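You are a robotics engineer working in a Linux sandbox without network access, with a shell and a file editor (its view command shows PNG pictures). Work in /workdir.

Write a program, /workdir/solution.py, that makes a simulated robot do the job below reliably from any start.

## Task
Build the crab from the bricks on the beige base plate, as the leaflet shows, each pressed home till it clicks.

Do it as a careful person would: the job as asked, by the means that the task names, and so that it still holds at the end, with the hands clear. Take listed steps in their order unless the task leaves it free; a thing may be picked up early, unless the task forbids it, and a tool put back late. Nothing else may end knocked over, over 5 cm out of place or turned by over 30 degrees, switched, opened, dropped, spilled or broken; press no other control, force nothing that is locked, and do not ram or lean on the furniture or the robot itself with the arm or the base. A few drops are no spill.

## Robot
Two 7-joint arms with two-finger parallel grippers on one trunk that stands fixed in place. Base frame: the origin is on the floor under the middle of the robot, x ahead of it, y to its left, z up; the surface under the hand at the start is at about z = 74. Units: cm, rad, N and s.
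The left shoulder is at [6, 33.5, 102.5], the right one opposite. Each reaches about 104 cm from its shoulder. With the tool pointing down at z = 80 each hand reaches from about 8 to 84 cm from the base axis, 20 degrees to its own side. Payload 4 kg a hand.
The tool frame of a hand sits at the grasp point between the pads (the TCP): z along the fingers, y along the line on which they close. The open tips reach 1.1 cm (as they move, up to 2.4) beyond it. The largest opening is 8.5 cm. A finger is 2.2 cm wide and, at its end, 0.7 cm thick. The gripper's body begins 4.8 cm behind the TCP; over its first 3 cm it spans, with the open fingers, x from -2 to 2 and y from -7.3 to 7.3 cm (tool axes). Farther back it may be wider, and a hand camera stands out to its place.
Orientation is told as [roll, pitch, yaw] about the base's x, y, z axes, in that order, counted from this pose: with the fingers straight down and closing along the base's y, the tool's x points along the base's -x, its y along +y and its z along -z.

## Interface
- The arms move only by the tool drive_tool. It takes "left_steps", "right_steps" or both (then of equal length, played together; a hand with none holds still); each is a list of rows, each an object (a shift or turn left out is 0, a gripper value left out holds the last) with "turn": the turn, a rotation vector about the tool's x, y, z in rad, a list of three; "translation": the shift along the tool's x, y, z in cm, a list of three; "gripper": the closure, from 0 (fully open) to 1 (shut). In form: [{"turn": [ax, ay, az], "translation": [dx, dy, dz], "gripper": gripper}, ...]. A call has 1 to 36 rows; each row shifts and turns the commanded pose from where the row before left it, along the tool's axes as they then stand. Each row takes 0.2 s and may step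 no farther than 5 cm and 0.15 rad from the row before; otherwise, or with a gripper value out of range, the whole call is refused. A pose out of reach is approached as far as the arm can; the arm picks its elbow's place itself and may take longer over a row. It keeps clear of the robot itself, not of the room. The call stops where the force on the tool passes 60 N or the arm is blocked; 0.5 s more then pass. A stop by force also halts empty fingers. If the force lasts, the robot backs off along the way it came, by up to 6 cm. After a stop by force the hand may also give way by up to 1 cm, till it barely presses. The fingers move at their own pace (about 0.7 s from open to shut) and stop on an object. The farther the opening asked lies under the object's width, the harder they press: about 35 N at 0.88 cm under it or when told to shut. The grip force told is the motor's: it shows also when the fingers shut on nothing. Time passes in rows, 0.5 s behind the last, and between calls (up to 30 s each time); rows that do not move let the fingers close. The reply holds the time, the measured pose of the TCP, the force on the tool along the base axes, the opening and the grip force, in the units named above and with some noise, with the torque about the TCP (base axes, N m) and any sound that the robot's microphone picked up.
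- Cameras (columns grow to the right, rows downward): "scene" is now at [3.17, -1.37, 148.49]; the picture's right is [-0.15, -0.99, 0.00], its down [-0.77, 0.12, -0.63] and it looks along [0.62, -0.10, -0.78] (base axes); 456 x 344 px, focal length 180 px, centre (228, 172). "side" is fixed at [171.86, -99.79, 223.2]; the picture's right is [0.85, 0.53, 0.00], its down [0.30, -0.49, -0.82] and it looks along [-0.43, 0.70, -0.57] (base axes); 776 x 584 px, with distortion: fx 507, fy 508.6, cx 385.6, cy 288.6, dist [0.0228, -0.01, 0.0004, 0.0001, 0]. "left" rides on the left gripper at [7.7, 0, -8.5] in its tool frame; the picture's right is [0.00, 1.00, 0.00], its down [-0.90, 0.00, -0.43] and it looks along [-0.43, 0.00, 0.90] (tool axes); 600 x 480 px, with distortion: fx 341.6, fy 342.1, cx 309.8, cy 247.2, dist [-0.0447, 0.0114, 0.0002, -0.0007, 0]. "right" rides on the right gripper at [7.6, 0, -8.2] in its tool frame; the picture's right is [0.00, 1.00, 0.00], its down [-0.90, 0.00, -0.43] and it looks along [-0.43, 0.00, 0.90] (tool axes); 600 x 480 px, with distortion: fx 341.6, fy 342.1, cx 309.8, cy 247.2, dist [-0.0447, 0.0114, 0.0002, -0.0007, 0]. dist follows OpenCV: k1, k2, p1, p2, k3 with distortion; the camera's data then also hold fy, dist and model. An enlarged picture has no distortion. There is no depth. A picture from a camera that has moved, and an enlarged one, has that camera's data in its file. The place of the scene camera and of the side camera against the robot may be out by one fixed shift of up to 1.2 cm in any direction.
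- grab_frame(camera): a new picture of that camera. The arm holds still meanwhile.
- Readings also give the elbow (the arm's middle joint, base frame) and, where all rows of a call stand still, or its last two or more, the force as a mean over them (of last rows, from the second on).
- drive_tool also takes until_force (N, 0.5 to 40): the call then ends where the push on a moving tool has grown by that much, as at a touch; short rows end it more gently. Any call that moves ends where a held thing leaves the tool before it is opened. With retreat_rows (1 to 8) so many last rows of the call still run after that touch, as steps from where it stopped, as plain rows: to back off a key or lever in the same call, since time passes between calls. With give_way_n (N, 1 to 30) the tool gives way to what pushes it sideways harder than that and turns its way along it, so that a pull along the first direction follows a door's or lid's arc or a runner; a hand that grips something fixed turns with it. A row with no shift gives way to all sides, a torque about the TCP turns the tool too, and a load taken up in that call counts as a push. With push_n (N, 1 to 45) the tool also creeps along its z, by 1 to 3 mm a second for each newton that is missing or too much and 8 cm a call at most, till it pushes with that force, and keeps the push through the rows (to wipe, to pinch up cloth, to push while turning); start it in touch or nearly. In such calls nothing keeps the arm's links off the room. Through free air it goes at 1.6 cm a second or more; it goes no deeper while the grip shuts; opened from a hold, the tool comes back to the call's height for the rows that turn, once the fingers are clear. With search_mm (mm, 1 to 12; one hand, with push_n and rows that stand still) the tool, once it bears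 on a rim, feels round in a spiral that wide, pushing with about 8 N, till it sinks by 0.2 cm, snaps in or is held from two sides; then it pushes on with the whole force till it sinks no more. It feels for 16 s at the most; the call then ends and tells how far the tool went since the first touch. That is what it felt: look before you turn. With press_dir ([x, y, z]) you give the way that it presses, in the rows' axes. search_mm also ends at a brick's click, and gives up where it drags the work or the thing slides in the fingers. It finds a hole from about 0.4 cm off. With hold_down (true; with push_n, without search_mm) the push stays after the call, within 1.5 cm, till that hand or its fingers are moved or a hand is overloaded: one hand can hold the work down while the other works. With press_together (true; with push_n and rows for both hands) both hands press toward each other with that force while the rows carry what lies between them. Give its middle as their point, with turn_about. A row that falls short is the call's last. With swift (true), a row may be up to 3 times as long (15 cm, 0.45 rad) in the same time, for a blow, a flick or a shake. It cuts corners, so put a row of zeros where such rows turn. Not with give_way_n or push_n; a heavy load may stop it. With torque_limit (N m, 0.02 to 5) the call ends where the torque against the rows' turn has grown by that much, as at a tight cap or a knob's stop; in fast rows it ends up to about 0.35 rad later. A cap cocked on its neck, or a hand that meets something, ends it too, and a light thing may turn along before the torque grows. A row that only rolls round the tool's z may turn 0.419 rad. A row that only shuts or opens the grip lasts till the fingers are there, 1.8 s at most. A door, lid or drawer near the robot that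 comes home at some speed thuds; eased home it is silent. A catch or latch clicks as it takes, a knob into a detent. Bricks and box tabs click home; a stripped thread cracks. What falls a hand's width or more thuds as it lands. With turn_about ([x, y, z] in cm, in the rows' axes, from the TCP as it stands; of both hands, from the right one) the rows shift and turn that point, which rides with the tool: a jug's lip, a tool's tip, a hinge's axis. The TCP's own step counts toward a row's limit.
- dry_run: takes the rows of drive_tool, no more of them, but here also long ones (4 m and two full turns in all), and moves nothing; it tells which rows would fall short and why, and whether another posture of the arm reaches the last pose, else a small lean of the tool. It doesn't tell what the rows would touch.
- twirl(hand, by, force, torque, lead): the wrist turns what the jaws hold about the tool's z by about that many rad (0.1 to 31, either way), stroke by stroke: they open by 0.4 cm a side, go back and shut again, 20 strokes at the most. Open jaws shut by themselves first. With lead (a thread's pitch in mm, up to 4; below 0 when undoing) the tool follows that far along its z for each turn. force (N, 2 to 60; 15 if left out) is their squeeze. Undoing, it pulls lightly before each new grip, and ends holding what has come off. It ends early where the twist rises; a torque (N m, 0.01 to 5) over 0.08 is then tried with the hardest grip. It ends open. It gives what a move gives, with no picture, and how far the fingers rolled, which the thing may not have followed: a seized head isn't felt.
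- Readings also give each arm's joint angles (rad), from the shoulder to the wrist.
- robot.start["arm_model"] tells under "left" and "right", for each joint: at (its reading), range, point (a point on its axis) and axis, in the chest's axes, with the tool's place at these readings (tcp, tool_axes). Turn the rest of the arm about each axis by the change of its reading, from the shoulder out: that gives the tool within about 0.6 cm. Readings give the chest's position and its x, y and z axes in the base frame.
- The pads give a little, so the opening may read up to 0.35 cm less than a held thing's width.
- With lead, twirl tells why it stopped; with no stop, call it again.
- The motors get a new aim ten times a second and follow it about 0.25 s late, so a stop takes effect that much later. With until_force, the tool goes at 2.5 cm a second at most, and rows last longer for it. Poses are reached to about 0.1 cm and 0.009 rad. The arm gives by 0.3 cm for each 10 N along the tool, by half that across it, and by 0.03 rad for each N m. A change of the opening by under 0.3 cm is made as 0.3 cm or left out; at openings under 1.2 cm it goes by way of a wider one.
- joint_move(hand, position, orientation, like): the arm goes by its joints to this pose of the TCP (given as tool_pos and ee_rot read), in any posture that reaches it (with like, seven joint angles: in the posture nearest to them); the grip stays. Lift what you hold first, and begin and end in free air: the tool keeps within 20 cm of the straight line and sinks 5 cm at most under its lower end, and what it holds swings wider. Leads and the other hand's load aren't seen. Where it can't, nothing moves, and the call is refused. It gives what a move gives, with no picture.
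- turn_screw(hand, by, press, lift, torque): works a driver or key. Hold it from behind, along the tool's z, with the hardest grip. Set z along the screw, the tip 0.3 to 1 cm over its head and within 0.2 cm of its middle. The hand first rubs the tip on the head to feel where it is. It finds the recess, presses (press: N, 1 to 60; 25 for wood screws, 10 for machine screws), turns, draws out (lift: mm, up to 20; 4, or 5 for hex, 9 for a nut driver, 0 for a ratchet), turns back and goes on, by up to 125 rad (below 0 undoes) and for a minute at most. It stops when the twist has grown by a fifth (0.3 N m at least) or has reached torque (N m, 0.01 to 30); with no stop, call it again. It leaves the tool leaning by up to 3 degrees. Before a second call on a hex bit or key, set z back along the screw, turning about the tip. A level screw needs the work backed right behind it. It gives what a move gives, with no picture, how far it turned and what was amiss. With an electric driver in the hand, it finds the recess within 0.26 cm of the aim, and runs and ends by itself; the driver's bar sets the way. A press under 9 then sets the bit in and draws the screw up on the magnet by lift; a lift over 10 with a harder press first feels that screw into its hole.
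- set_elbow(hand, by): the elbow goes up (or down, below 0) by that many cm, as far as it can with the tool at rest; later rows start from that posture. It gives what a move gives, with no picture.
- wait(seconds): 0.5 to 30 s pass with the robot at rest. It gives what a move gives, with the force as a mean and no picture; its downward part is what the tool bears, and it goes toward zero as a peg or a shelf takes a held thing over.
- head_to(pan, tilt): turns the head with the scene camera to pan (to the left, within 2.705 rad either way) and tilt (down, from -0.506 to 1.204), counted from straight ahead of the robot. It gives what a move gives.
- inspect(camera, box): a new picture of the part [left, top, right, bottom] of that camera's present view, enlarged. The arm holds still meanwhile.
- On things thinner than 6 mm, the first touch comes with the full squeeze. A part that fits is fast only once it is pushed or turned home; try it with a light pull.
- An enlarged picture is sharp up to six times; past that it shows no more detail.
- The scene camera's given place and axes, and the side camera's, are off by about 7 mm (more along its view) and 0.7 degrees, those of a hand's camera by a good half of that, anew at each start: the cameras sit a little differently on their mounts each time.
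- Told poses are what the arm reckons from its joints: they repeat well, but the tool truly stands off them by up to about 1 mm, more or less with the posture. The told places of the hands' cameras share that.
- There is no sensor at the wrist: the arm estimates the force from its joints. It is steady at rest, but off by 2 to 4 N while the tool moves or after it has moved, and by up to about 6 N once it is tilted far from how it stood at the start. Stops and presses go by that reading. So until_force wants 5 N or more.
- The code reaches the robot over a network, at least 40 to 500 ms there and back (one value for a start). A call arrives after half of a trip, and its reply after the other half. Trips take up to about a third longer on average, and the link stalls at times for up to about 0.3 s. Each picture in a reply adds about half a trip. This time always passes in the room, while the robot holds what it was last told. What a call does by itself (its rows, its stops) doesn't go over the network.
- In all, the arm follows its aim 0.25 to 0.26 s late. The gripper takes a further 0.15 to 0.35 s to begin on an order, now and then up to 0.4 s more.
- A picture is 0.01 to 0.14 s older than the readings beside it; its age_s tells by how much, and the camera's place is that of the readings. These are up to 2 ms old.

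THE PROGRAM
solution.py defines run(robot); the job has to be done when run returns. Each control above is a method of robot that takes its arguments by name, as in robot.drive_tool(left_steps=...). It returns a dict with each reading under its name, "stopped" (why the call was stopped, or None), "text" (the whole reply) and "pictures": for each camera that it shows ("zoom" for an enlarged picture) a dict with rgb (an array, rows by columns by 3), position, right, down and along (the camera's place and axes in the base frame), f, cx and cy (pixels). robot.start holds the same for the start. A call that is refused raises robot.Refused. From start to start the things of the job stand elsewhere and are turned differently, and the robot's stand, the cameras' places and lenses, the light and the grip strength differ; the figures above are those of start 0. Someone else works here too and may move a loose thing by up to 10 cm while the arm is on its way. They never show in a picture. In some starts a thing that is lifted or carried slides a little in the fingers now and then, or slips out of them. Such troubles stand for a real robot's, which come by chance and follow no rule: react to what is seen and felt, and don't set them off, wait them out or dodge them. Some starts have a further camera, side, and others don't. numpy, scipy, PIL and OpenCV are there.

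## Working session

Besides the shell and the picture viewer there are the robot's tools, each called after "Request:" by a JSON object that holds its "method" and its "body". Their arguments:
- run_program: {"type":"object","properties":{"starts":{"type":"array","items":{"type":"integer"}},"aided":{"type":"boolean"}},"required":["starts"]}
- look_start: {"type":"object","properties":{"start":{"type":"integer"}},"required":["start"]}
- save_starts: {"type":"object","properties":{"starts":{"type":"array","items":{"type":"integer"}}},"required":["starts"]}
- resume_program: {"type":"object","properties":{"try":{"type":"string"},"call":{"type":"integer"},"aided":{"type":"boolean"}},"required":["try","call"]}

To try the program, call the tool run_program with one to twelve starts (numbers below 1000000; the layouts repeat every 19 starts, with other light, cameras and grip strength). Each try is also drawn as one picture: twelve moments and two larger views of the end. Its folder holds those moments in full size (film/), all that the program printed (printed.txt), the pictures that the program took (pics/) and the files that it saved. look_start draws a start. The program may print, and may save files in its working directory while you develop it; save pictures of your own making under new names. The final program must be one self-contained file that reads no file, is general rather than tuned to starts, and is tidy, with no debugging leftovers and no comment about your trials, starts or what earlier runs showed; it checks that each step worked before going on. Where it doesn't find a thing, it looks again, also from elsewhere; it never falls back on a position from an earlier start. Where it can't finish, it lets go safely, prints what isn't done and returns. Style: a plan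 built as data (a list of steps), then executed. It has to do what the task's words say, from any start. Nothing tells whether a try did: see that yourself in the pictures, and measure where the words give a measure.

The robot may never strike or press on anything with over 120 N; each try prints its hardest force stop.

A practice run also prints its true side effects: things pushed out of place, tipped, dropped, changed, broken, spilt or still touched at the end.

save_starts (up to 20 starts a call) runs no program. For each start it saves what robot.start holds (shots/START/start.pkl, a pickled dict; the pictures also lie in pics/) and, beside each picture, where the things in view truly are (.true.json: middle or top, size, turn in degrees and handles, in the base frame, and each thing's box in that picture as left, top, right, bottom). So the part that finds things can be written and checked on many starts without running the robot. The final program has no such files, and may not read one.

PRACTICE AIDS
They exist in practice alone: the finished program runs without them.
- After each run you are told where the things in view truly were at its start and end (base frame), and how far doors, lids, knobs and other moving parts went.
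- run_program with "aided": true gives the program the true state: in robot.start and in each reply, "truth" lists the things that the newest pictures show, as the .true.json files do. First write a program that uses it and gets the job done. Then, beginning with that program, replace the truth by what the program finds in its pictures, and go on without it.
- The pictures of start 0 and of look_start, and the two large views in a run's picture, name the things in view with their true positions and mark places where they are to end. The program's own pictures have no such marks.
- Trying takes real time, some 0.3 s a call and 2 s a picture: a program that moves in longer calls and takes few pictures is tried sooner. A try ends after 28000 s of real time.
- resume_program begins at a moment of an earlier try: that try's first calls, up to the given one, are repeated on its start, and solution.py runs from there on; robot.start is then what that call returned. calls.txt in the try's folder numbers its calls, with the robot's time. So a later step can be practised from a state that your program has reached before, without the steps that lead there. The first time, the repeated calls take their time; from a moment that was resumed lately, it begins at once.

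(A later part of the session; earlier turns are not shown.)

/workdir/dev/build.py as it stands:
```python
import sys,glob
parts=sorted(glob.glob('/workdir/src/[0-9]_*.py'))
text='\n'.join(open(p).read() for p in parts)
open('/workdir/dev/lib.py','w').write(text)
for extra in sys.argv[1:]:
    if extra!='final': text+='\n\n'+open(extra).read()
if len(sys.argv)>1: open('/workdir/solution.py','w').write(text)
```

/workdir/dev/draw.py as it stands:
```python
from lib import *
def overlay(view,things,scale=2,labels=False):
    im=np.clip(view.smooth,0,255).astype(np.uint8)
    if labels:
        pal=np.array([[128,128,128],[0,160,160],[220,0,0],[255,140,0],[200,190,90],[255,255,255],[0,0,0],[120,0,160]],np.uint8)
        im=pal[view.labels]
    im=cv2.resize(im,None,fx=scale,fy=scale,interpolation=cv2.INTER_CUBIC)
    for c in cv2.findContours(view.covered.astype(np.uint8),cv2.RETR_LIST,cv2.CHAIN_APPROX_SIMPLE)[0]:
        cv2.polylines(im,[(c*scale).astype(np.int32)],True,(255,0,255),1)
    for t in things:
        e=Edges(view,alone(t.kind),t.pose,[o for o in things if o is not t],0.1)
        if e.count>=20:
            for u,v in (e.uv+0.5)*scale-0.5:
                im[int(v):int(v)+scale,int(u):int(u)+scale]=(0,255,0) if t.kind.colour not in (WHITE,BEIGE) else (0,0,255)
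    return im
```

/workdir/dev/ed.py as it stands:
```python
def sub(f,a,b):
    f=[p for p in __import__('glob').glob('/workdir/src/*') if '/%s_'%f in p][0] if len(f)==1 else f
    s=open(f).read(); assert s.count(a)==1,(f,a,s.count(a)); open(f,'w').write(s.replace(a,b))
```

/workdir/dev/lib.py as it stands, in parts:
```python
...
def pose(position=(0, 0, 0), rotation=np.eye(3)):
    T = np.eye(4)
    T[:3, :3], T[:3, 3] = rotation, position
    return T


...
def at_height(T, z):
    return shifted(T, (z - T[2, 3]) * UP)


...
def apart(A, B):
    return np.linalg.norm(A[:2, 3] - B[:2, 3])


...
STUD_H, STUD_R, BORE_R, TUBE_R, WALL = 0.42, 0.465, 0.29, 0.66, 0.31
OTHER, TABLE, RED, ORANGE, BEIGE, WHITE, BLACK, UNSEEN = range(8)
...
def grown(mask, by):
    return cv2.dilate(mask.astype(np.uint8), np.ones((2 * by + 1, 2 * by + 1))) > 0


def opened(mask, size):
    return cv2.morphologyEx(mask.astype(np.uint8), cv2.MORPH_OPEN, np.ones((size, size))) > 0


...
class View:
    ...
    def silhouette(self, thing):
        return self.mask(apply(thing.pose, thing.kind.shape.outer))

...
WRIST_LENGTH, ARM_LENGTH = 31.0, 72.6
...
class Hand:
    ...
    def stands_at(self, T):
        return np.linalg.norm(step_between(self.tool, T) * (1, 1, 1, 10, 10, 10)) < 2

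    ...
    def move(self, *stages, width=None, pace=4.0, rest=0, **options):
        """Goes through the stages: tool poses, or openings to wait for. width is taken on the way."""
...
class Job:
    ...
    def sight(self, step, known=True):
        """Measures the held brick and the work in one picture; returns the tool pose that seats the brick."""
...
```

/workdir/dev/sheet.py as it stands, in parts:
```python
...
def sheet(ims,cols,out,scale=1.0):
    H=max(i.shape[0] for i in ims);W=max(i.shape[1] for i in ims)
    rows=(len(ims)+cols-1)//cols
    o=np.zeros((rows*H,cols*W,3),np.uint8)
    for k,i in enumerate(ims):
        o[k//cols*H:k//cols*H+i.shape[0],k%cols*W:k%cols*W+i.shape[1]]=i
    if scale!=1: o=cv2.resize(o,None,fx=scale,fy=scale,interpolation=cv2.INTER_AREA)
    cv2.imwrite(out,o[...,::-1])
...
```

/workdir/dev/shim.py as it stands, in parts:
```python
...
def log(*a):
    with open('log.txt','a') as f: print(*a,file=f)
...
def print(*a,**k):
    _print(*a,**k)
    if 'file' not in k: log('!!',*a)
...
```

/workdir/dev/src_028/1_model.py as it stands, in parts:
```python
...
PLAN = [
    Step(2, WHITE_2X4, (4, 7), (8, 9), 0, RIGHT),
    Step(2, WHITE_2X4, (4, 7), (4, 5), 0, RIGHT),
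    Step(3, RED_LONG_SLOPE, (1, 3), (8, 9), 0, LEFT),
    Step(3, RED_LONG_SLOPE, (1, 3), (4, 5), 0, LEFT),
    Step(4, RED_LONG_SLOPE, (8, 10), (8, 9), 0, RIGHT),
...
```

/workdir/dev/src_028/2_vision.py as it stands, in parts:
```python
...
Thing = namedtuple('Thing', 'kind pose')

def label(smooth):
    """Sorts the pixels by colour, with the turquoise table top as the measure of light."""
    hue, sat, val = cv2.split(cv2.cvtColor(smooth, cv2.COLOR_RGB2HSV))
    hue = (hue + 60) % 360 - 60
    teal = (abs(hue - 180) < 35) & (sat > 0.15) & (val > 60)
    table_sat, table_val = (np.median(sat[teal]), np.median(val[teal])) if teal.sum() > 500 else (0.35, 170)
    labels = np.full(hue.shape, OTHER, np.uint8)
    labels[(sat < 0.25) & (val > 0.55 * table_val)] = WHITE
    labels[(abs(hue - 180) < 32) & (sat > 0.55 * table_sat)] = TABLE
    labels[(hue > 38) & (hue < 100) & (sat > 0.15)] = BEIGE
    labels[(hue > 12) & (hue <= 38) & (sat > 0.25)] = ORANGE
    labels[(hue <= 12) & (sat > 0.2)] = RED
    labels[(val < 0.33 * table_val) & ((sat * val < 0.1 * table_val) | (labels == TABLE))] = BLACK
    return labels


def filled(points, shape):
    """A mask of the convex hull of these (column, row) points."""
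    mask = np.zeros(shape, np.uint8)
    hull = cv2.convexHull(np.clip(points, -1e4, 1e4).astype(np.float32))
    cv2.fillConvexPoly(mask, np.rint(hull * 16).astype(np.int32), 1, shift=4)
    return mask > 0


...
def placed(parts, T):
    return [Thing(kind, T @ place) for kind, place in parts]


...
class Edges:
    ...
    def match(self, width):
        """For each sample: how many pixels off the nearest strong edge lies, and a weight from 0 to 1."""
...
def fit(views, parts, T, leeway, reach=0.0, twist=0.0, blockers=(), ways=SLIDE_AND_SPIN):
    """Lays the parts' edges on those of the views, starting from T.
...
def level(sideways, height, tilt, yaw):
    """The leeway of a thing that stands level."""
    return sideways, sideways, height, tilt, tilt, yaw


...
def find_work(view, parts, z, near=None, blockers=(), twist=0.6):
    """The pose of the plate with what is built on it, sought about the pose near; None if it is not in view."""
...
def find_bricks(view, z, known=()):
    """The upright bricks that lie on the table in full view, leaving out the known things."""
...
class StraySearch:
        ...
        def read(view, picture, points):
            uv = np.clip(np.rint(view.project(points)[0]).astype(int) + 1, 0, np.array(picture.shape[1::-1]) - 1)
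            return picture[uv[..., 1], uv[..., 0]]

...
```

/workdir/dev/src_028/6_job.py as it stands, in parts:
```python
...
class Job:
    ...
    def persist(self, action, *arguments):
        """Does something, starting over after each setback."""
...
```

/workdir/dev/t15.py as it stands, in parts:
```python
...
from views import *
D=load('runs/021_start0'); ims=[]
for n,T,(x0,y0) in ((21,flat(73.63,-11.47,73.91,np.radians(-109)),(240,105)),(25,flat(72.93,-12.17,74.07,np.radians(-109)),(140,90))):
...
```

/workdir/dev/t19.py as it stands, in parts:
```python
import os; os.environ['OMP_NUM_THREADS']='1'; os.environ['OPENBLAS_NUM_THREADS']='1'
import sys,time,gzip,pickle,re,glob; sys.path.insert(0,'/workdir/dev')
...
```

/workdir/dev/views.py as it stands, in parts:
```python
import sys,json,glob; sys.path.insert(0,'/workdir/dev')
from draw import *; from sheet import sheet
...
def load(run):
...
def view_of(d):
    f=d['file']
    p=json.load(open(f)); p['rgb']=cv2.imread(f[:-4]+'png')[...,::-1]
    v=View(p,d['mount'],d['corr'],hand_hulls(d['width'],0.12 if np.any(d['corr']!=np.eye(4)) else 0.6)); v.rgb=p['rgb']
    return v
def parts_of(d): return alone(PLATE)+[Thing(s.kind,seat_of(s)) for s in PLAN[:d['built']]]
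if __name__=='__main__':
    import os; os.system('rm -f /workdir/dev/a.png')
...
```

```bash
cd /workdir; python - <<'P'
import pickle,glob,numpy as np
for n in [60,202]+list(range(219,238)):
    s=pickle.load(open('shots/%d/start.pkl'%n,'rb'))
    print(n,*[(n[0],np.round(s[n+'_tool_pos']).astype(int).tolist(),np.round(s[n+'_joint angles'],1).tolist()) for n in('left','right')], np.round(s['chest position'],1), 'side' in s['pictures'])
P
```

```text
60 ('l', [52, 17, 104], [-0.0, 0.5, -0.6, 1.3, 0.3, 1.4, 2.6]) ('r', [55, -34, 100], [0.5, 0.6, 0.9, 1.4, -0.4, 1.4, -2.7]) [  0.   -0.  102.5] True
202 ('l', [43, 62, 105], [-0.4, 0.4, 0.4, 1.4, -0.1, 1.4, -2.3]) ('r', [50, -21, 104], [-0.3, 0.5, -0.9, 1.4, 0.4, 1.4, 2.5]) [  0.   -0.  102.5] True
219 ('l', [44, 15, 107], [0.0, 0.3, -0.6, 1.5, 0.2, 1.4, 2.5]) ('r', [49, -24, 102], [-0.5, 0.5, -1.1, 1.5, 0.5, 1.4, 2.5]) [  0.    0.  102.5] True
220 ('l', [52, 16, 102], [0.0, 0.5, -0.6, 1.3, 0.3, 1.4, 2.6]) ('r', [50, -21, 105], [-0.3, 0.5, -0.9, 1.4, 0.4, 1.4, 2.6]) [ -0.   -0.  102.5] True
221 ('l', [51, 19, 102], [-0.1, 0.5, -0.6, 1.4, 0.3, 1.3, 2.6]) ('r', [52, -34, 100], [0.7, 0.5, 1.1, 1.5, -0.5, 1.3, -2.7]) [  0.    0.  102.5] True
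222 ('l', [51, 19, 103], [-0.1, 0.5, -0.7, 1.4, 0.3, 1.4, 2.6]) ('r', [53, -28, 100], [-0.5, 0.6, -1.0, 1.4, 0.5, 1.4, 2.6]) [ -0.   -0.  102.5] True
223 ('l', [53, 22, 99], [-0.4, 0.7, -1.1, 1.4, 0.6, 1.4, 2.4]) ('r', [48, -26, 101], [-0.5, 0.5, -1.0, 1.6, 0.4, 1.3, 2.6]) [  0.   -0.  102.5] True
224 ('l', [43, 62, 104], [-0.4, 0.4, 0.4, 1.4, -0.2, 1.4, -2.3]) ('r', [50, -22, 102], [-0.3, 0.5, -1.0, 1.5, 0.4, 1.4, 2.5]) [  0.   -0.  102.5] True
225 ('l', [50, 21, 105], [-0.1, 0.4, -0.6, 1.4, 0.2, 1.4, 2.7]) ('r', [49, -24, 100], [-0.4, 0.5, -1.0, 1.6, 0.5, 1.3, 2.5]) [ -0.   -0.  102.5] True
226 ('l', [44, 12, 107], [0.2, 0.3, -0.4, 1.4, 0.1, 1.4, 2.5]) ('r', [55, -40, 98], [0.5, 0.7, 1.2, 1.5, -0.7, 1.4, -2.4]) [  0.   -0.  102.5] True
227 ('l', [51, 18, 97], [-0.2, 0.6, -0.9, 1.5, 0.5, 1.3, 2.4]) ('r', [50, -21, 98], [-0.3, 0.6, -0.9, 1.5, 0.4, 1.3, 2.5]) [  0.    0.  102.5] True
228 ('l', [52, 15, 99], [-0.0, 0.6, -0.7, 1.4, 0.4, 1.3, 2.5]) ('r', [45, -30, 103], [-0.8, 0.7, -1.5, 1.6, 0.7, 1.5, 2.4]) [  0.    0.  102.5] True
229 ('l', [44, 14, 107], [0.1, 0.3, -0.5, 1.4, 0.2, 1.4, 2.5]) ('r', [46, -29, 105], [-0.8, 0.6, -1.5, 1.6, 0.6, 1.5, 2.4]) [  0.    0.  102.5] True
230 ('l', [43, 17, 108], [-0.1, 0.3, -0.7, 1.5, 0.2, 1.4, 2.6]) ('r', [41, -21, 108], [-0.3, 0.2, -0.8, 1.6, 0.2, 1.4, 2.6]) [ -0.    0.  102.5] True
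231 ('l', [44, 13, 104], [0.1, 0.3, -0.5, 1.5, 0.2, 1.3, 2.5]) ('r', [49, -23, 105], [-0.5, 0.6, -1.2, 1.4, 0.5, 1.5, 2.4]) [  0.   -0.  102.5] True
232 ('l', [52, 16, 97], [-0.0, 0.6, -0.6, 1.4, 0.3, 1.2, 2.5]) ('r', [50, -22, 99], [-0.4, 0.6, -1.0, 1.5, 0.5, 1.3, 2.5]) [ -0.   -0.  102.5] True
233 ('l', [45, 11, 104], [0.1, 0.4, -0.6, 1.4, 0.2, 1.4, 2.4]) ('r', [50, -21, 99], [-0.3, 0.5, -0.8, 1.5, 0.4, 1.3, 2.5]) [  0.    0.  102.5] True
234 ('l', [51, 19, 102], [-0.1, 0.5, -0.6, 1.4, 0.3, 1.3, 2.6]) ('r', [48, -25, 99], [-0.4, 0.5, -0.9, 1.6, 0.4, 1.2, 2.6]) [  0.   -0.  102.5] True
235 ('l', [45, 11, 107], [0.2, 0.4, -0.5, 1.4, 0.2, 1.4, 2.5]) ('r', [49, -23, 102], [-0.4, 0.6, -1.1, 1.5, 0.5, 1.4, 2.4]) [ -0.   -0.  102.5] True
236 ('l', [51, 19, 102], [-0.1, 0.5, -0.7, 1.4, 0.3, 1.3, 2.6]) ('r', [49, -24, 105], [-0.5, 0.5, -1.2, 1.4, 0.5, 1.5, 2.5]) [ -0.    0.  102.5] True
237 ('l', [51, 18, 99], [-0.2, 0.6, -0.8, 1.5, 0.4, 1.3, 2.5]) ('r', [49, -24, 105], [-0.5, 0.5, -1.2, 1.4, 0.5, 1.5, 2.5]) [  0.   -0.  102.5] True
```

```bash
cd /workdir; python - <<'P'
import glob,re,numpy as np
rows=[];fs=[]
for run in sorted(glob.glob('runs/02[1248]_start*')):
    last='';built=0
    for l in open(run+'/log.txt'):
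        if l.startswith('== state'): built=int(l.split()[-1])
        if l.startswith('> '): last=l.split()[1]
        if l.startswith('< find_studs'): fs.append((l.split()[2],run[5:],built))
        m=re.match(r'  fit beige.* o([\d.]+) e(-?\d+)',l)
        if m and last in('touch_down','find_studs'): rows.append((float(m[1]),int(m[2]),built,run[5:],last))
rows.sort(key=lambda r:r[1]); print(len(rows)); print(rows[:16]); print(np.percentile([r[1] for r in rows],[1,5,25,50]),np.percentile([r[0] for r in rows],[1,5,25,50]))
print(len(fs),[f for f in fs if f[0]!='True'])
P
```

```text
196
[(0.53, -97, 1, '028_start16', 'find_studs'), (0.8, 631, 3, '028_start18', 'find_studs'), (0.63, 643, 12, '028_start64', 'touch_down'), (0.8, 661, 3, '028_start18', 'touch_down'), (0.67, 671, 12, '028_start64', 'find_studs'), (0.86, 683, 2, '028_start18', 'find_studs'), (0.61, 699, 14, '028_start64', 'touch_down'), (0.79, 717, 2, '028_start17', 'find_studs'), (0.71, 723, 17, '028_start57', 'find_studs'), (0.62, 733, 14, '028_start64', 'find_studs'), (0.75, 738, 2, '028_start64', 'find_studs'), (0.85, 746, 2, '028_start18', 'touch_down'), (0.6, 759, 14, '021_start7', 'find_studs'), (0.91, 764, 0, '028_start17', 'find_studs'), (0.78, 764, 2, '028_start17', 'touch_down'), (0.78, 767, 4, '028_start57', 'find_studs')]
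[642.4  736.75 873.5  992.  ] [0.6  0.63 0.7  0.74]
240 [('False', '028_start16', 1)]
```

```bash
cd /workdir; python - <<'P'
import sys; sys.path.insert(0,'dev')
from ed import sub
sub('2',"""    labels[(hue > 38) & (hue < 100) & (sat > 0.15)] = BEIGE
    labels[(hue > 12) & (hue <= 38) & (sat > 0.25)] = ORANGE
""","""    labels[(hue > 26) & (hue < 100) & (sat > np.clip(0.53 - 0.01 * hue, 0.15, 0.25))] = BEIGE
    labels[(hue > 12) & (hue < 45) & (sat > np.clip(0.03 * hue - 0.55, 0.25, 0.5))] = ORANGE
""")
sub('3',"""WRIST_LENGTH, ARM_LENGTH = 31.0, 72.6
""","""WRIST_LENGTH, ARM_LENGTH = 31.0, 72.6
USUAL_JOINTS = [-0.3, 0.55, -0.9, 1.45, 0.45, 1.35, 2.5]    # the elbow out, the wrist near its stop
""")
sub('3',"""        self.idle_force = self.force

    @property
    def tool(self):""","""        self.idle_force = self.force
        if self.readings[name + '_joint angles'][6] < 0:
            self.settle()

    @property
    def tool(self):""")
sub('3',"""            if self.readings['stopped']:
                self.aim = self.tool
                return False
        return True
""","""            if self.readings['stopped'] or self.fell_short:
                self.aim = self.tool
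                return not self.readings['stopped']
        return True

    def settle(self):
        \"\"\"Rises and takes the arm's usual posture, from which the wrist has its whole turn before it.\"\"\"
        self.move(at_height(self.aim, max(self.aim[2, 3], self.table + 20)))
        with contextlib.suppress(self.robot.Refused):
            self.readings = self.robot.joint_move(hand=self.name, position=[50, 24 * self.side, 102],
                                                  orientation=[0, 0, 0], like=USUAL_JOINTS)
        self.aim = self.tool
""")
sub('3',"""    def outward(self, position):""","""    @property
    def fell_short(self):
        return 'out of reach' in self.readings['text']

    def outward(self, position):""")
sub('6',"""        if not arrived or not hand.stands_at(goal):
            raise""","""        if not arrived or not hand.stands_at(goal):
            hand.settle()
            raise""")
sub('6',"""        if known:
            result = fit([view], parts, last, level(0.3, 0.1, 0.004, 0.02), 0.5, 0.025, [brick])
            work = result.pose if result.outline > 0.5 else None
        else:
            work = find_work(view, parts, hand.table, last, [brick])
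        if work is None or apart(work, last) > 1.2:""","""        quick = known and fit([view], parts, last, level(0.3, 0.1, 0.004, 0.02), 0.5, 0.025, [brick])
        work = quick.pose if quick and quick.support > 0.55 else find_work(view, parts, hand.table, last, [brick])
        if work is None or apart(work, last) > 1.5:""")
sub('6',"""            sunk = hand.tool[2, 3] < max(touch - 0.06, tool[2, 3] + STUD_H - 0.035)
            with contextlib.suppress(Setback):
                tool = self.sight(step)
            if sunk and apart(tool, hand.tool) < 0.18:
                return True
        return apart(tool, hand.tool) < 0.25
""","""            sunk, miss = hand.tool[2, 3] < max(touch - 0.06, tool[2, 3] + STUD_H - 0.035), 0
            with contextlib.suppress(Setback):      # in doubt it counts as caught: lifting might lift the plate
                tool = self.sight(step)
                miss = apart(tool, hand.tool)
            if sunk and miss < 0.18:
                return True
        return miss < 0.25
""")
P
python dev/build.py
cat > dev/t31.py <<'P'
# bricks and plate found, old labels against new
import os; os.environ['OMP_NUM_THREADS']='1'; os.environ['OPENBLAS_NUM_THREADS']='1'
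import sys,re; sys.path.insert(0,'/workdir/dev')
from views import *
import lib
cv2.setNumThreads(1)
src=open('dev/src_028/2_vision.py').read(); ns=dict(lib.__dict__); exec(src[src.index('def label'):src.index('def filled')],ns); old=ns['label']; new=lib.label
def one(run):
    D=load(run); saw=[int(x) for x in re.findall(r'saw #(\d+)',open(run+'/log.txt').read())]
    ns=[n for n in sorted(set(saw)) if np.any(D[n]['corr']!=np.eye(4)) and D[n]['work'] is not None]
    ns=ns[:4]+ns[8::max(1,len(ns)//6)]; out=[]
    for n in ns:
        d=D[n]; r=[]
        for f in(old,new):
            lib.label=f; v=view_of(d); held=[Thing(d['held'].kind,v.tool@d['held'].pose)] if d['held'] else []
            w=find_work(v,parts_of(d),d['table'],d['work'],held)
            b=find_bricks(v,d['table'],placed(parts_of(d),d['work'] if w is None else w)+held)
            r.append((w is not None,{(t.kind.name,*np.round(t.pose[:2,3]/1.0).astype(int).tolist()) for t in b}))
        out.append((run[5:],n,r))
    return out
if __name__=='__main__':
    from multiprocessing import Pool
    runs=[r for r in sorted(glob.glob('runs/02[1248]_start*')) if r not in('runs/028_start60','runs/021_start0')]
    tot=np.zeros(4,int)
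    for out in Pool(2).imap(one,runs):
        for run,n,(a,b) in out:
            tot+=(a[0],b[0],len(a[1]),len(b[1]))
            if a!=b: print(run,n,a[0],b[0],'lost',a[1]-b[1],'won',b[1]-a[1],flush=True)
    print(tot)
P
timeout 560 python dev/t31.py
```

```text
021_start5 267 True True lost set() won {('black round brick', 47, -41)}
022_start8 34 True True lost {('orange 2x2 sloped brick', 54, 10)} won set()
024_start14 34 False True lost set() won set()
028_start18 27 True True lost set() won {('white 2x4 brick', 46, -66)}
[137 138 669 670]
```

```bash
cd /workdir; cat > dev/t32.py <<'P'
import sys; sys.path.insert(0,'/workdir/dev')
from views import *
pal=np.array([(128,128,128),(180,180,0),(0,0,255),(0,128,255),(120,210,230),(255,255,255),(0,0,0),(80,0,80)],np.uint8)
ims=[]
for a in sys.argv[1:]:
    run,n=a.split(':'); v=view_of(load('runs/'+run)[int(n)]); ims+=[np.ascontiguousarray(v.rgb[...,::-1]),pal[v.labels]]
sheet(ims,2,'/workdir/dev/a.png')
P
python dev/t32.py 022_start8:34 028_start64:21
```

```text
(no output)
```

View /workdir/dev/a.png

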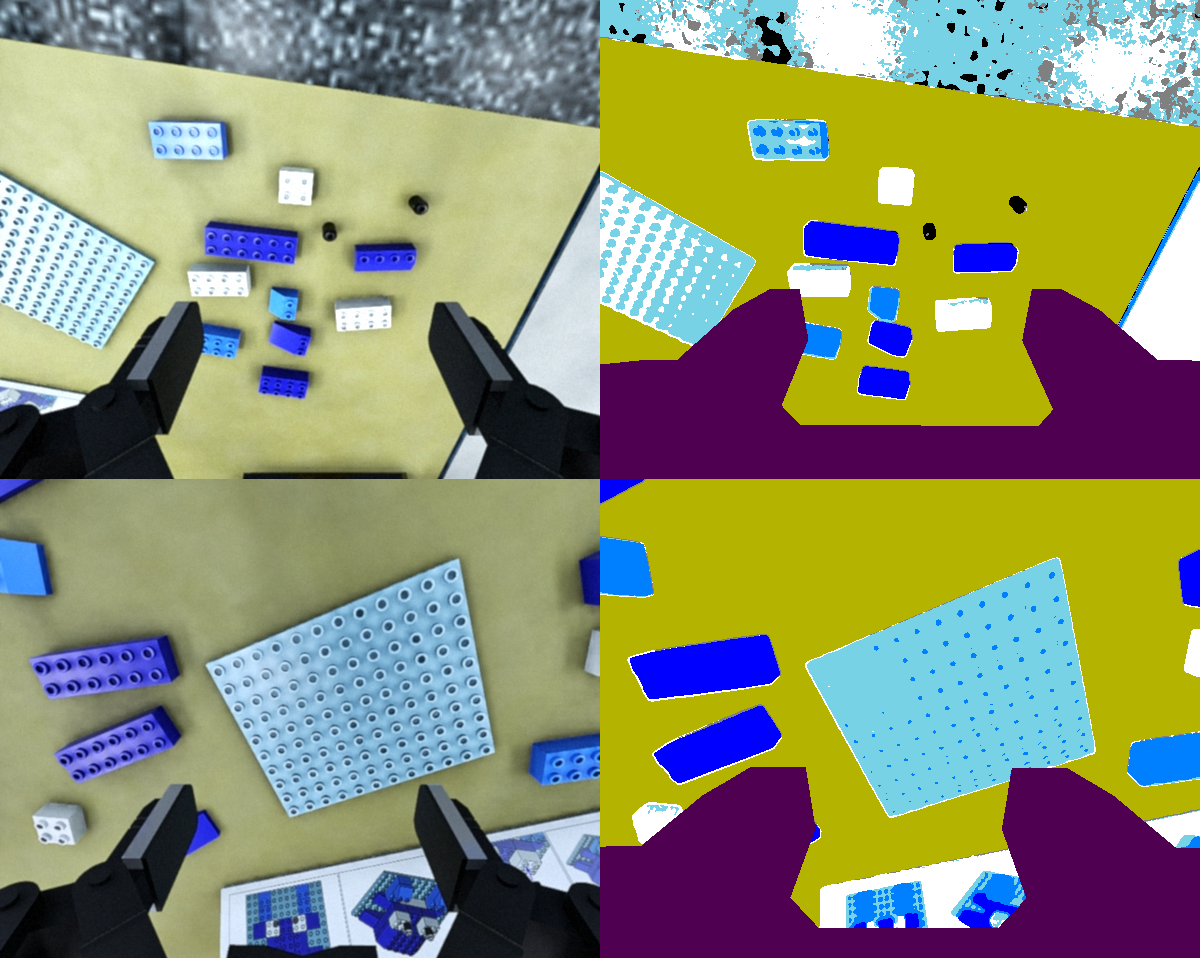

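```bash
cd /workdir; python - <<'P'
import sys; sys.path.insert(0,'dev')
from ed import sub
sub('2',"""        labels[grown(view.silhouette(thing), 2) & (labels != UNSEEN)] = OTHER
    cell, found""","""        labels[grown(view.silhouette(thing), 2) & (labels != UNSEEN)] = OTHER
    labels[(labels == BEIGE) & grown(opened(labels == ORANGE, 3), 8)] = ORANGE      # paled by glare
    cell, found""")
P
python dev/build.py; cat > dev/t33.py <<'P'
import sys; sys.path.insert(0,'/workdir/dev')
from views import *
import lib
run,n=sys.argv[1].split(':'); d=load('runs/'+run)[int(n)]; v=view_of(d)
_s=lib.suitability; _f=lib.fit; last=[]
def f(*a,**k):
    r=_f(*a,**k); last.append((a[1][0].kind.name,r)); return r
def s(view,things):
    r=_s(view,things); name,best=max(last,key=lambda x:x[1].evidence); last.clear()
    print(name,best.pose[:2,3].round(1),'o%.2f s%.2f e%.0f'%best[1:],'suit %.2f unseen %.2f'%r); return r
lib.fit=f; lib.suitability=s
print(len(find_bricks(v,d['table'],placed(parts_of(d),d['work']))))
P
python dev/t33.py 022_start8:34; timeout 500 python dev/t31.py
```

```text
red 2x6 brick [64.  14.4] o0.75 s0.62 e144 suit 0.97 unseen 0.00
red 2x4 brick [84.2 19.8] o0.72 s0.60 e92 suit 0.89 unseen 0.00
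red 2x3 sloped brick [76.5 19.8] o0.66 s0.61 e56 suit 0.93 unseen 0.00
red 2x4 sloped brick [64.2 29. ] o0.61 s0.57 e67 suit 0.94 unseen 0.00
orange 2x4 brick [54.1  8.1] o0.65 s0.55 e72 suit 0.73 unseen 0.00
orange 2x4 brick [78.1 10.3] o0.70 s0.61 e60 suit 0.95 unseen 0.50
orange 2x2 sloped brick [71.4 18.5] o0.68 s0.61 e45 suit 0.95 unseen 0.00
orange 2x2 sloped brick [72.3 48.5] o0.23 s0.20 e-18 suit 0.10 unseen 0.50
white 2x4 brick [69.1 11.1] o0.69 s0.52 e51 suit 0.87 unseen 0.20
white 2x2 brick [57.2 18.4] o0.76 s0.53 e34 suit 0.97 unseen 0.00
white 2x4 brick [71.6 28. ] o0.71 s0.53 e65 suit 0.90 unseen 0.00
black round brick [61.6 22.5] o0.79 s0.67 e41 suit 0.58 unseen 0.00
black round brick [57.5 31. ] o0.79 s0.67 e41 suit 0.61 unseen 0.00
10
021_start5 267 True True lost set() won {('black round brick', 47, -41)}
024_start14 34 False True lost set() won set()
028_start18 27 True True lost set() won {('white 2x4 brick', 46, -66)}
[137 138 668 670]
```

```bash
cd /workdir; cat dev/build.py dev/_stop.py; cat > dev/_ready.py <<'P'
def HOOK(job):
    for h in job.hands: log(h.name,h.readings[h.name+'_joint angles'],h.readings[h.name+'_elbow'])
    job.persist(job.get_ready)
    for h in job.hands: log(h.name,h.readings[h.name+'_joint angles'],h.readings[h.name+'_elbow'])
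    from collections import Counter
    have,want=Counter(b.kind.name for b in job.scene.bricks),Counter(s.kind.name for s in PLAN)
    print('ready at',job.hands[0].readings['clock'],'missing',dict(want-have),'extra',dict(have-want))
P
python dev/build.py dev/shim.py dev/_ready.py
```

```text
import sys,glob
parts=sorted(glob.glob('/workdir/src/[0-9]_*.py'))
text='\n'.join(open(p).read() for p in parts)
open('/workdir/dev/lib.py','w').write(text)
for extra in sys.argv[1:]:
    if extra!='final': text+='\n\n'+open(extra).read()
if len(sys.argv)>1: open('/workdir/solution.py','w').write(text)
STOP=13
```

Request:
{"method": "run_program", "body": {"starts": [60,202,226,212,204,64], "aided": true}}

```text
start 60: the program ran to its end; ended at 136 s after 45 calls; force stops 0; side effects: none; picture: runs/032_start60/film.png
truly, at the start (base frame, cm): beige base plate middle [71.3, -13.4, 74.5], turned -112.0 degrees; white two-by-four brick middle [71.1, 28.9, 75.2], turned 81.0 degrees; white two-by-four brick middle [71.8, 8.1, 75.2], turned -80.0 degrees; red two-by-three sloped brick middle [66.5, -51.6, 75.2], turned -74.0 degrees; red two-by-three sloped brick middle [87.8, 14.3, 75.2], turned -89.0 degrees; red two-by-three sloped brick middle [81.4, -34.0, 75.2], turned 69.0 degrees; red two-by-three sloped brick middle [60.3, -46.2, 75.2], turned -105.0 degrees; orange two-by-four brick middle [81.0, 4.1, 75.2], turned -70.0 degrees; orange two-by-four brick middle [55.8, 4.0, 75.2], turned 76.0 degrees; orange two-by-two sloped brick middle [53.6, -30.8, 75.2], turned 98.0 degrees; orange two-by-two sloped brick middle [72.8, 21.0, 75.2], turned -106.0 degrees; red two-by-six brick middle [71.5, -32.3, 75.2], turned -87.0 degrees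; red two-by-six brick middle [65.8, -31.6, 75.2], turned -89.0 degrees; red two-by-six brick middle [64.7, 9.6, 75.2], turned -94.0 degrees; red two-by-four brick middle [89.0, 25.3, 75.2], turned 128.0 degrees; red two-by-four sloped brick middle [62.9, 29.7, 75.2], turned -2.0 degrees
truly, at the end (base frame, cm): beige base plate middle [71.3, -13.4, 74.5], turned -112.0 degrees; white two-by-four brick middle [71.1, 28.9, 75.2], turned 81.0 degrees; white two-by-four brick middle [71.8, 8.1, 75.2], turned -80.0 degrees; red two-by-three sloped brick middle [66.5, -51.6, 75.2], turned -74.0 degrees; red two-by-three sloped brick middle [87.8, 14.3, 75.2], turned -89.0 degrees; red two-by-three sloped brick middle [81.4, -34.0, 75.2], turned 69.0 degrees; red two-by-three sloped brick middle [60.3, -46.2, 75.2], turned -105.0 degrees; orange two-by-four brick middle [81.0, 4.1, 75.2], turned -70.0 degrees; orange two-by-four brick middle [55.8, 4.0, 75.2], turned 76.0 degrees; orange two-by-two sloped brick middle [53.6, -30.8, 75.2], turned 98.0 degrees; orange two-by-two sloped brick middle [72.8, 21.0, 75.2], turned -106.0 degrees; red two-by-six brick middle [71.5, -32.3, 75.2], turned -87.0 degrees; red two-by-six brick middle [65.8, -31.6, 75.2], turned -89.0 degrees; red two-by-six brick middle [64.7, 9.6, 75.2], turned -94.0 degrees; red two-by-four brick middle [89.0, 25.3, 75.2], turned 128.0 degrees; red two-by-four sloped brick middle [62.9, 29.7, 75.2], turned -2.0 degrees
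ready at 113.3 missing {} extra {}
not done: the white 2x4 brick of step 2
not done: the white 2x4 brick of step 2
not done: the red 2x3 sloped brick of step 3
not done: the red 2x3 sloped brick of step 3
not done: the red 2x3 sloped brick of step 4
not done: the red 2x3 sloped brick of step 4
not done: the orange 2x4 brick of step 5
not done: the orange 2x4 brick of step 5
not done: the orange 2x2 sloped brick of step 6
not done: the orange 2x2 sloped brick of step 6
not done: the red 2x6 brick of step 7
not done: the red 2x6 brick of step 8
not done: the red 2x6 brick of step 8
not done: the red 2x4 brick of step 9
not done: the red 2x4 sloped brick of step 10
not done: the red 2x4 sloped brick of step 10
not done: the white 2x2 brick of step 11
not done: the white 2x2 brick of step 11
not done: the black round brick of step 12
not done: the black round brick of step 12

start 202: the program ran to its end; ended at 134 s after 45 calls; force stops 0; side effects: none; picture: runs/032_start202/film.png
truly, at the start (base frame, cm): beige base plate middle [69.8, -8.3, 74.5], turned -105.0 degrees; white two-by-four brick middle [71.2, 25.7, 75.2], turned 83.0 degrees; white two-by-four brick middle [71.8, 10.2, 75.2], turned -92.0 degrees; red two-by-three sloped brick middle [54.8, -51.1, 75.2], turned -123.0 degrees; red two-by-three sloped brick middle [79.3, 19.7, 75.2], turned -97.0 degrees; red two-by-three sloped brick middle [78.9, -29.5, 75.2], turned 87.0 degrees; red two-by-three sloped brick middle [63.7, -48.4, 75.2], turned -105.0 degrees; orange two-by-four brick middle [81.3, 9.3, 75.2], turned -66.0 degrees; orange two-by-four brick middle [56.4, 8.8, 75.2], turned 95.0 degrees; orange two-by-two sloped brick middle [57.6, -24.3, 75.2],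 turned 98.0 degrees; orange two-by-two sloped brick middle [70.6, 16.8, 75.2], turned -86.0 degrees; red two-by-six brick middle [70.9, -33.8, 75.2], turned -96.0 degrees; red two-by-six brick middle [64.5, -34.1, 75.2], turned -86.0 degrees; red two-by-six brick middle [65.0, 16.5, 75.2], turned -99.0 degrees; red two-by-four brick middle [82.6, 28.6, 75.2], turned 76.0 degrees; red two-by-four sloped brick middle [63.0, 30.8, 75.2], turned 4.0 degrees
truly, at the end (base frame, cm): beige base plate middle [69.8, -8.3, 74.5], turned -105.0 degrees; white two-by-four brick middle [71.2, 25.7, 75.2], turned 83.0 degrees; white two-by-four brick middle [71.8, 10.2, 75.2], turned -92.0 degrees; red two-by-three sloped brick middle [54.8, -51.1, 75.2], turned -123.0 degrees; red two-by-three sloped brick middle [79.3, 19.7, 75.2], turned -97.0 degrees; red two-by-three sloped brick middle [78.9, -29.5, 75.2], turned 87.0 degrees; red two-by-three sloped brick middle [63.7, -48.4, 75.2], turned -105.0 degrees; orange two-by-four brick middle [81.3, 9.3, 75.2], turned -66.0 degrees; orange two-by-four brick middle [56.4, 8.8, 75.2], turned 95.0 degrees; orange two-by-two sloped brick middle [57.6, -24.3, 75.2], turned 98.0 degrees; orange two-by-two sloped brick middle [70.6, 16.8, 75.2], turned -86.0 degrees; red two-by-six brick middle [70.9, -33.8, 75.2], turned -96.0 degrees; red two-by-six brick middle [64.5, -34.1, 75.2], turned -86.0 degrees; red two-by-six brick middle [65.0, 16.5, 75.2], turned -99.0 degrees; red two-by-four brick middle [82.6, 28.6, 75.2], turned 76.0 degrees; red two-by-four sloped brick middle [63.0, 30.8, 75.2], turned 4.0 degrees
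ready at 111.3 missing {} extra {}
not done: the white 2x4 brick of step 2
not done: the white 2x4 brick of step 2
not done: the red 2x3 sloped brick of step 3
not done: the red 2x3 sloped brick of step 3
not done: the red 2x3 sloped brick of step 4
not done: the red 2x3 sloped brick of step 4
not done: the orange 2x4 brick of step 5
not done: the orange 2x4 brick of step 5
not done: the orange 2x2 sloped brick of step 6
not done: the orange 2x2 sloped brick of step 6
not done: the red 2x6 brick of step 7
not done: the red 2x6 brick of step 8
not done: the red 2x6 brick of step 8
not done: the red 2x4 brick of step 9
not done: the red 2x4 sloped brick of step 10
not done: the red 2x4 sloped brick of step 10
not done: the white 2x2 brick of step 11
not done: the white 2x2 brick of step 11
not done: the black round brick of step 12
not done: the black round brick of step 12

start 226: the program ran to its end; ended at 130 s after 45 calls; force stops 0; side effects: none; picture: runs/032_start226/film.png
truly, at the start (base frame, cm): beige base plate middle [67.7, -14.6, 74.5], turned -84.0 degrees; white two-by-four brick middle [71.4, 27.5, 75.2], turned 91.0 degrees; white two-by-four brick middle [69.4, 2.1, 75.2], turned -80.0 degrees; red two-by-three sloped brick middle [55.5, -47.0, 75.2], turned -118.0 degrees; red two-by-three sloped brick middle [80.0, 18.1, 75.2], turned -78.0 degrees; red two-by-three sloped brick middle [78.0, -34.1, 75.2], turned 109.0 degrees; red two-by-three sloped brick middle [63.1, -48.1, 75.2], turned -78.0 degrees; orange two-by-four brick middle [77.2, 1.2, 75.2], turned -64.0 degrees; orange two-by-four brick middle [56.0, 0.6, 75.2], turned 88.0 degrees; orange two-by-two sloped brick middle [55.1, -29.6, 75.2], turned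 88.0 degrees; orange two-by-two sloped brick middle [78.6, 9.2, 75.2], turned -74.0 degrees; red two-by-six brick middle [71.3, -31.6, 75.2], turned -88.0 degrees; red two-by-six brick middle [64.6, -33.2, 75.2], turned -88.0 degrees; red two-by-six brick middle [65.6, 16.0, 75.2], turned -101.0 degrees; red two-by-four brick middle [82.4, 28.3, 75.2], turned 124.0 degrees; red two-by-four sloped brick middle [63.3, 28.8, 75.2], turned -1.0 degrees
truly, at the end (base frame, cm): beige base plate middle [67.7, -14.6, 74.5], turned -84.0 degrees; white two-by-four brick middle [71.4, 27.5, 75.2], turned 91.0 degrees; white two-by-four brick middle [69.4, 2.1, 75.2], turned -80.0 degrees; red two-by-three sloped brick middle [55.5, -47.0, 75.2], turned -118.0 degrees; red two-by-three sloped brick middle [80.0, 18.1, 75.2], turned -78.0 degrees; red two-by-three sloped brick middle [78.0, -34.1, 75.2], turned 109.0 degrees; red two-by-three sloped brick middle [63.1, -48.1, 75.2], turned -78.0 degrees; orange two-by-four brick middle [77.2, 1.2, 75.2], turned -64.0 degrees; orange two-by-four brick middle [56.0, 0.6, 75.2], turned 88.0 degrees; orange two-by-two sloped brick middle [55.1, -29.6, 75.2], turned 88.0 degrees; orange two-by-two sloped brick middle [78.6, 9.2, 75.2], turned -74.0 degrees; red two-by-six brick middle [71.3, -31.6, 75.2], turned -88.0 degrees; red two-by-six brick middle [64.6, -33.2, 75.2], turned -88.0 degrees; red two-by-six brick middle [65.6, 16.0, 75.2], turned -101.0 degrees; red two-by-four brick middle [82.4, 28.3, 75.2], turned 124.0 degrees; red two-by-four sloped brick middle [63.3, 28.8, 75.2], turned -1.0 degrees
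ready at 107.6 missing {} extra {}
not done: the white 2x4 brick of step 2
not done: the white 2x4 brick of step 2
not done: the red 2x3 sloped brick of step 3
not done: the red 2x3 sloped brick of step 3
not done: the red 2x3 sloped brick of step 4
not done: the red 2x3 sloped brick of step 4
not done: the orange 2x4 brick of step 5
not done: the orange 2x4 brick of step 5
not done: the orange 2x2 sloped brick of step 6
not done: the orange 2x2 sloped brick of step 6
not done: the red 2x6 brick of step 7
not done: the red 2x6 brick of step 8
not done: the red 2x6 brick of step 8
not done: the red 2x4 brick of step 9
not done: the red 2x4 sloped brick of step 10
not done: the red 2x4 sloped brick of step 10
not done: the white 2x2 brick of step 11
not done: the white 2x2 brick of step 11
not done: the black round brick of step 12
not done: the black round brick of step 12

start 212: the program ran to its end; ended at 112 s after 43 calls; force stops 0; side effects: none; picture: runs/032_start212/film.png
truly, at the start (base frame, cm): beige base plate middle [71.3, -13.4, 74.5], turned -112.0 degrees; white two-by-four brick middle [71.1, 28.9, 75.2], turned 81.0 degrees; white two-by-four brick middle [71.8, 8.1, 75.2], turned -80.0 degrees; red two-by-three sloped brick middle [66.5, -51.6, 75.2], turned -74.0 degrees; red two-by-three sloped brick middle [87.8, 14.3, 75.2], turned -89.0 degrees; red two-by-three sloped brick middle [81.4, -34.0, 75.2], turned 69.0 degrees; red two-by-three sloped brick middle [60.3, -46.2, 75.2], turned -105.0 degrees; orange two-by-four brick middle [81.0, 4.1, 75.2], turned -70.0 degrees; orange two-by-four brick middle [55.8, 4.0, 75.2], turned 76.0 degrees; orange two-by-two sloped brick middle [53.6, -30.8, 75.2], turned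 98.0 degrees; orange two-by-two sloped brick middle [72.8, 21.0, 75.2], turned -106.0 degrees; red two-by-six brick middle [71.5, -32.3, 75.2], turned -87.0 degrees; red two-by-six brick middle [65.8, -31.6, 75.2], turned -89.0 degrees; red two-by-six brick middle [64.7, 9.6, 75.2], turned -94.0 degrees; red two-by-four brick middle [89.0, 25.3, 75.2], turned 128.0 degrees; red two-by-four sloped brick middle [62.9, 29.7, 75.2], turned -2.0 degrees
truly, at the end (base frame, cm): beige base plate middle [71.3, -13.4, 74.5], turned -112.0 degrees; white two-by-four brick middle [71.1, 28.9, 75.2], turned 81.0 degrees; white two-by-four brick middle [71.8, 8.1, 75.2], turned -80.0 degrees; red two-by-three sloped brick middle [66.5, -51.6, 75.2], turned -74.0 degrees; red two-by-three sloped brick middle [87.8, 14.3, 75.2], turned -89.0 degrees; red two-by-three sloped brick middle [81.4, -34.0, 75.2], turned 69.0 degrees; red two-by-three sloped brick middle [60.3, -46.2, 75.2], turned -105.0 degrees; orange two-by-four brick middle [81.0, 4.1, 75.2], turned -70.0 degrees; orange two-by-four brick middle [55.8, 4.0, 75.2], turned 76.0 degrees; orange two-by-two sloped brick middle [53.6, -30.8, 75.2], turned 98.0 degrees; orange two-by-two sloped brick middle [72.8, 21.0, 75.2], turned -106.0 degrees; red two-by-six brick middle [71.5, -32.3, 75.2], turned -87.0 degrees; red two-by-six brick middle [65.8, -31.6, 75.2], turned -89.0 degrees; red two-by-six brick middle [64.7, 9.6, 75.2], turned -94.0 degrees; red two-by-four brick middle [89.0, 25.3, 75.2], turned 128.0 degrees; red two-by-four sloped brick middle [62.9, 29.7, 75.2], turned -2.0 degrees
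ready at 90.8 missing {} extra {}
not done: the white 2x4 brick of step 2
not done: the white 2x4 brick of step 2
not done: the red 2x3 sloped brick of step 3
not done: the red 2x3 sloped brick of step 3
not done: the red 2x3 sloped brick of step 4
not done: the red 2x3 sloped brick of step 4
not done: the orange 2x4 brick of step 5
not done: the orange 2x4 brick of step 5
not done: the orange 2x2 sloped brick of step 6
not done: the orange 2x2 sloped brick of step 6
not done: the red 2x6 brick of step 7
not done: the red 2x6 brick of step 8
not done: the red 2x6 brick of step 8
not done: the red 2x4 brick of step 9
not done: the red 2x4 sloped brick of step 10
not done: the red 2x4 sloped brick of step 10
not done: the white 2x2 brick of step 11
not done: the white 2x2 brick of step 11
not done: the black round brick of step 12
not done: the black round brick of step 12

start 204: the program ran to its end; ended at 112 s after 43 calls; force stops 0; side effects: none; picture: runs/032_start204/film.png
truly, at the start (base frame, cm): beige base plate middle [70.7, -11.9, 74.5], turned -101.0 degrees; white two-by-four brick middle [71.2, 25.6, 75.2], turned 101.0 degrees; white two-by-four brick middle [71.5, 9.2, 75.2], turned -115.0 degrees; red two-by-three sloped brick middle [54.0, -41.1, 75.2], turned -71.0 degrees; red two-by-three sloped brick middle [80.0, 19.2, 75.2], turned -106.0 degrees; red two-by-three sloped brick middle [83.5, -27.7, 75.2], turned 106.0 degrees; red two-by-three sloped brick middle [61.5, -43.6, 75.2], turned -100.0 degrees; orange two-by-four brick middle [79.7, 7.2, 75.2], turned -77.0 degrees; orange two-by-four brick middle [59.2, 6.4, 75.2], turned 95.0 degrees; orange two-by-two sloped brick middle [59.0, -26.7, 75.2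], turned 117.0 degrees; orange two-by-two sloped brick middle [74.2, 17.6, 75.2], turned -94.0 degrees; red two-by-six brick middle [71.0, -31.4, 75.2], turned -81.0 degrees; red two-by-six brick middle [64.5, -34.4, 75.2], turned -93.0 degrees; red two-by-six brick middle [65.0, 10.8, 75.2], turned -96.0 degrees; red two-by-four brick middle [88.8, 17.9, 75.2], turned 93.0 degrees; red two-by-four sloped brick middle [62.5, 25.5, 75.2], turned -8.0 degrees
truly, at the end (base frame, cm): beige base plate middle [70.7, -11.9, 74.5], turned -101.0 degrees; white two-by-four brick middle [71.2, 25.6, 75.2], turned 101.0 degrees; white two-by-four brick middle [71.5, 9.2, 75.2], turned -115.0 degrees; red two-by-three sloped brick middle [54.0, -41.1, 75.2], turned -71.0 degrees; red two-by-three sloped brick middle [80.0, 19.2, 75.2], turned -106.0 degrees; red two-by-three sloped brick middle [83.5, -27.7, 75.2], turned 106.0 degrees; red two-by-three sloped brick middle [61.5, -43.6, 75.2], turned -100.0 degrees; orange two-by-four brick middle [79.7, 7.2, 75.2], turned -77.0 degrees; orange two-by-four brick middle [59.2, 6.4, 75.2], turned 95.0 degrees; orange two-by-two sloped brick middle [59.0, -26.7, 75.2], turned 117.0 degrees; orange two-by-two sloped brick middle [74.2, 17.6, 75.2], turned -94.0 degrees; red two-by-six brick middle [71.0, -31.4, 75.2], turned -81.0 degrees; red two-by-six brick middle [64.5, -34.4, 75.2], turned -93.0 degrees; red two-by-six brick middle [65.0, 10.8, 75.2], turned -96.0 degrees; red two-by-four brick middle [88.8, 17.9, 75.2], turned 93.0 degrees; red two-by-four sloped brick middle [62.5, 25.5, 75.2], turned -8.0 degrees
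ready at 90.4 missing {} extra {}
not done: the white 2x4 brick of step 2
not done: the white 2x4 brick of step 2
not done: the red 2x3 sloped brick of step 3
not done: the red 2x3 sloped brick of step 3
not done: the red 2x3 sloped brick of step 4
not done: the red 2x3 sloped brick of step 4
not done: the orange 2x4 brick of step 5
not done: the orange 2x4 brick of step 5
not done: the orange 2x2 sloped brick of step 6
not done: the orange 2x2 sloped brick of step 6
not done: the red 2x6 brick of step 7
not done: the red 2x6 brick of step 8
not done: the red 2x6 brick of step 8
not done: the red 2x4 brick of step 9
not done: the red 2x4 sloped brick of step 10
not done: the red 2x4 sloped brick of step 10
not done: the white 2x2 brick of step 11
not done: the white 2x2 brick of step 11
not done: the black round brick of step 12
not done: the black round brick of step 12

start 64: the program ran to its end; ended at 130 s after 43 calls; force stops 0; side effects: none; picture: runs/032_start64/film.png
truly, at the start (base frame, cm): beige base plate middle [73.1, -12.8, 74.5], turned -80.0 degrees; white two-by-four brick middle [72.4, 27.1, 75.2], turned 79.0 degrees; white two-by-four brick middle [72.1, 8.2, 75.2], turned -93.0 degrees; red two-by-three sloped brick middle [66.0, -51.0, 75.2], turned -72.0 degrees; red two-by-three sloped brick middle [78.0, 15.3, 75.2], turned -63.0 degrees; red two-by-three sloped brick middle [82.4, -30.8, 75.2], turned 101.0 degrees; red two-by-three sloped brick middle [60.2, -42.3, 75.2], turned -117.0 degrees; orange two-by-four brick middle [81.0, 4.6, 75.2], turned -92.0 degrees; orange two-by-four brick middle [53.3, 4.8, 75.2], turned 60.0 degrees; orange two-by-two sloped brick middle [57.9, -33.7, 75.2], turned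 71.0 degrees; orange two-by-two sloped brick middle [65.3, 22.6, 75.2], turned -128.0 degrees; red two-by-six brick middle [71.8, -32.9, 75.2], turned -80.0 degrees; red two-by-six brick middle [65.5, -30.7, 75.2], turned -94.0 degrees; red two-by-six brick middle [65.7, 8.5, 75.2], turned -76.0 degrees; red two-by-four brick middle [85.6, 19.1, 75.2], turned 103.0 degrees; red two-by-four sloped brick middle [65.8, 30.1, 75.2], turned 8.0 degrees
truly, at the end (base frame, cm): beige base plate middle [73.1, -12.8, 74.5], turned -80.0 degrees; white two-by-four brick middle [72.4, 27.1, 75.2], turned 79.0 degrees; white two-by-four brick middle [72.1, 8.2, 75.2], turned -93.0 degrees; red two-by-three sloped brick middle [66.0, -51.0, 75.2], turned -72.0 degrees; red two-by-three sloped brick middle [78.0, 15.3, 75.2], turned -63.0 degrees; red two-by-three sloped brick middle [82.4, -30.8, 75.2], turned 101.0 degrees; red two-by-three sloped brick middle [60.2, -42.3, 75.2], turned -117.0 degrees; orange two-by-four brick middle [81.0, 4.6, 75.2], turned -92.0 degrees; orange two-by-four brick middle [53.3, 4.8, 75.2], turned 60.0 degrees; orange two-by-two sloped brick middle [57.9, -33.7, 75.2], turned 71.0 degrees; orange two-by-two sloped brick middle [65.3, 22.6, 75.2], turned -128.0 degrees; red two-by-six brick middle [71.8, -32.9, 75.2], turned -80.0 degrees; red two-by-six brick middle [65.5, -30.7, 75.2], turned -94.0 degrees; red two-by-six brick middle [65.7, 8.5, 75.2], turned -76.0 degrees; red two-by-four brick middle [85.6, 19.1, 75.2], turned 103.0 degrees; red two-by-four sloped brick middle [65.8, 30.1, 75.2], turned 8.0 degrees
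ready at 104.4 missing {} extra {}
not done: the white 2x4 brick of step 2
not done: the white 2x4 brick of step 2
not done: the red 2x3 sloped brick of step 3
not done: the red 2x3 sloped brick of step 3
not done: the red 2x3 sloped brick of step 4
not done: the red 2x3 sloped brick of step 4
not done: the orange 2x4 brick of step 5
not done: the orange 2x4 brick of step 5
not done: the orange 2x2 sloped brick of step 6
not done: the orange 2x2 sloped brick of step 6
not done: the red 2x6 brick of step 7
not done: the red 2x6 brick of step 8
not done: the red 2x6 brick of step 8
not done: the red 2x4 brick of step 9
not done: the red 2x4 sloped brick of step 10
not done: the red 2x4 sloped brick of step 10
not done: the white 2x2 brick of step 11
not done: the white 2x2 brick of step 11
not done: the black round brick of step 12
not done: the black round brick of step 12
```

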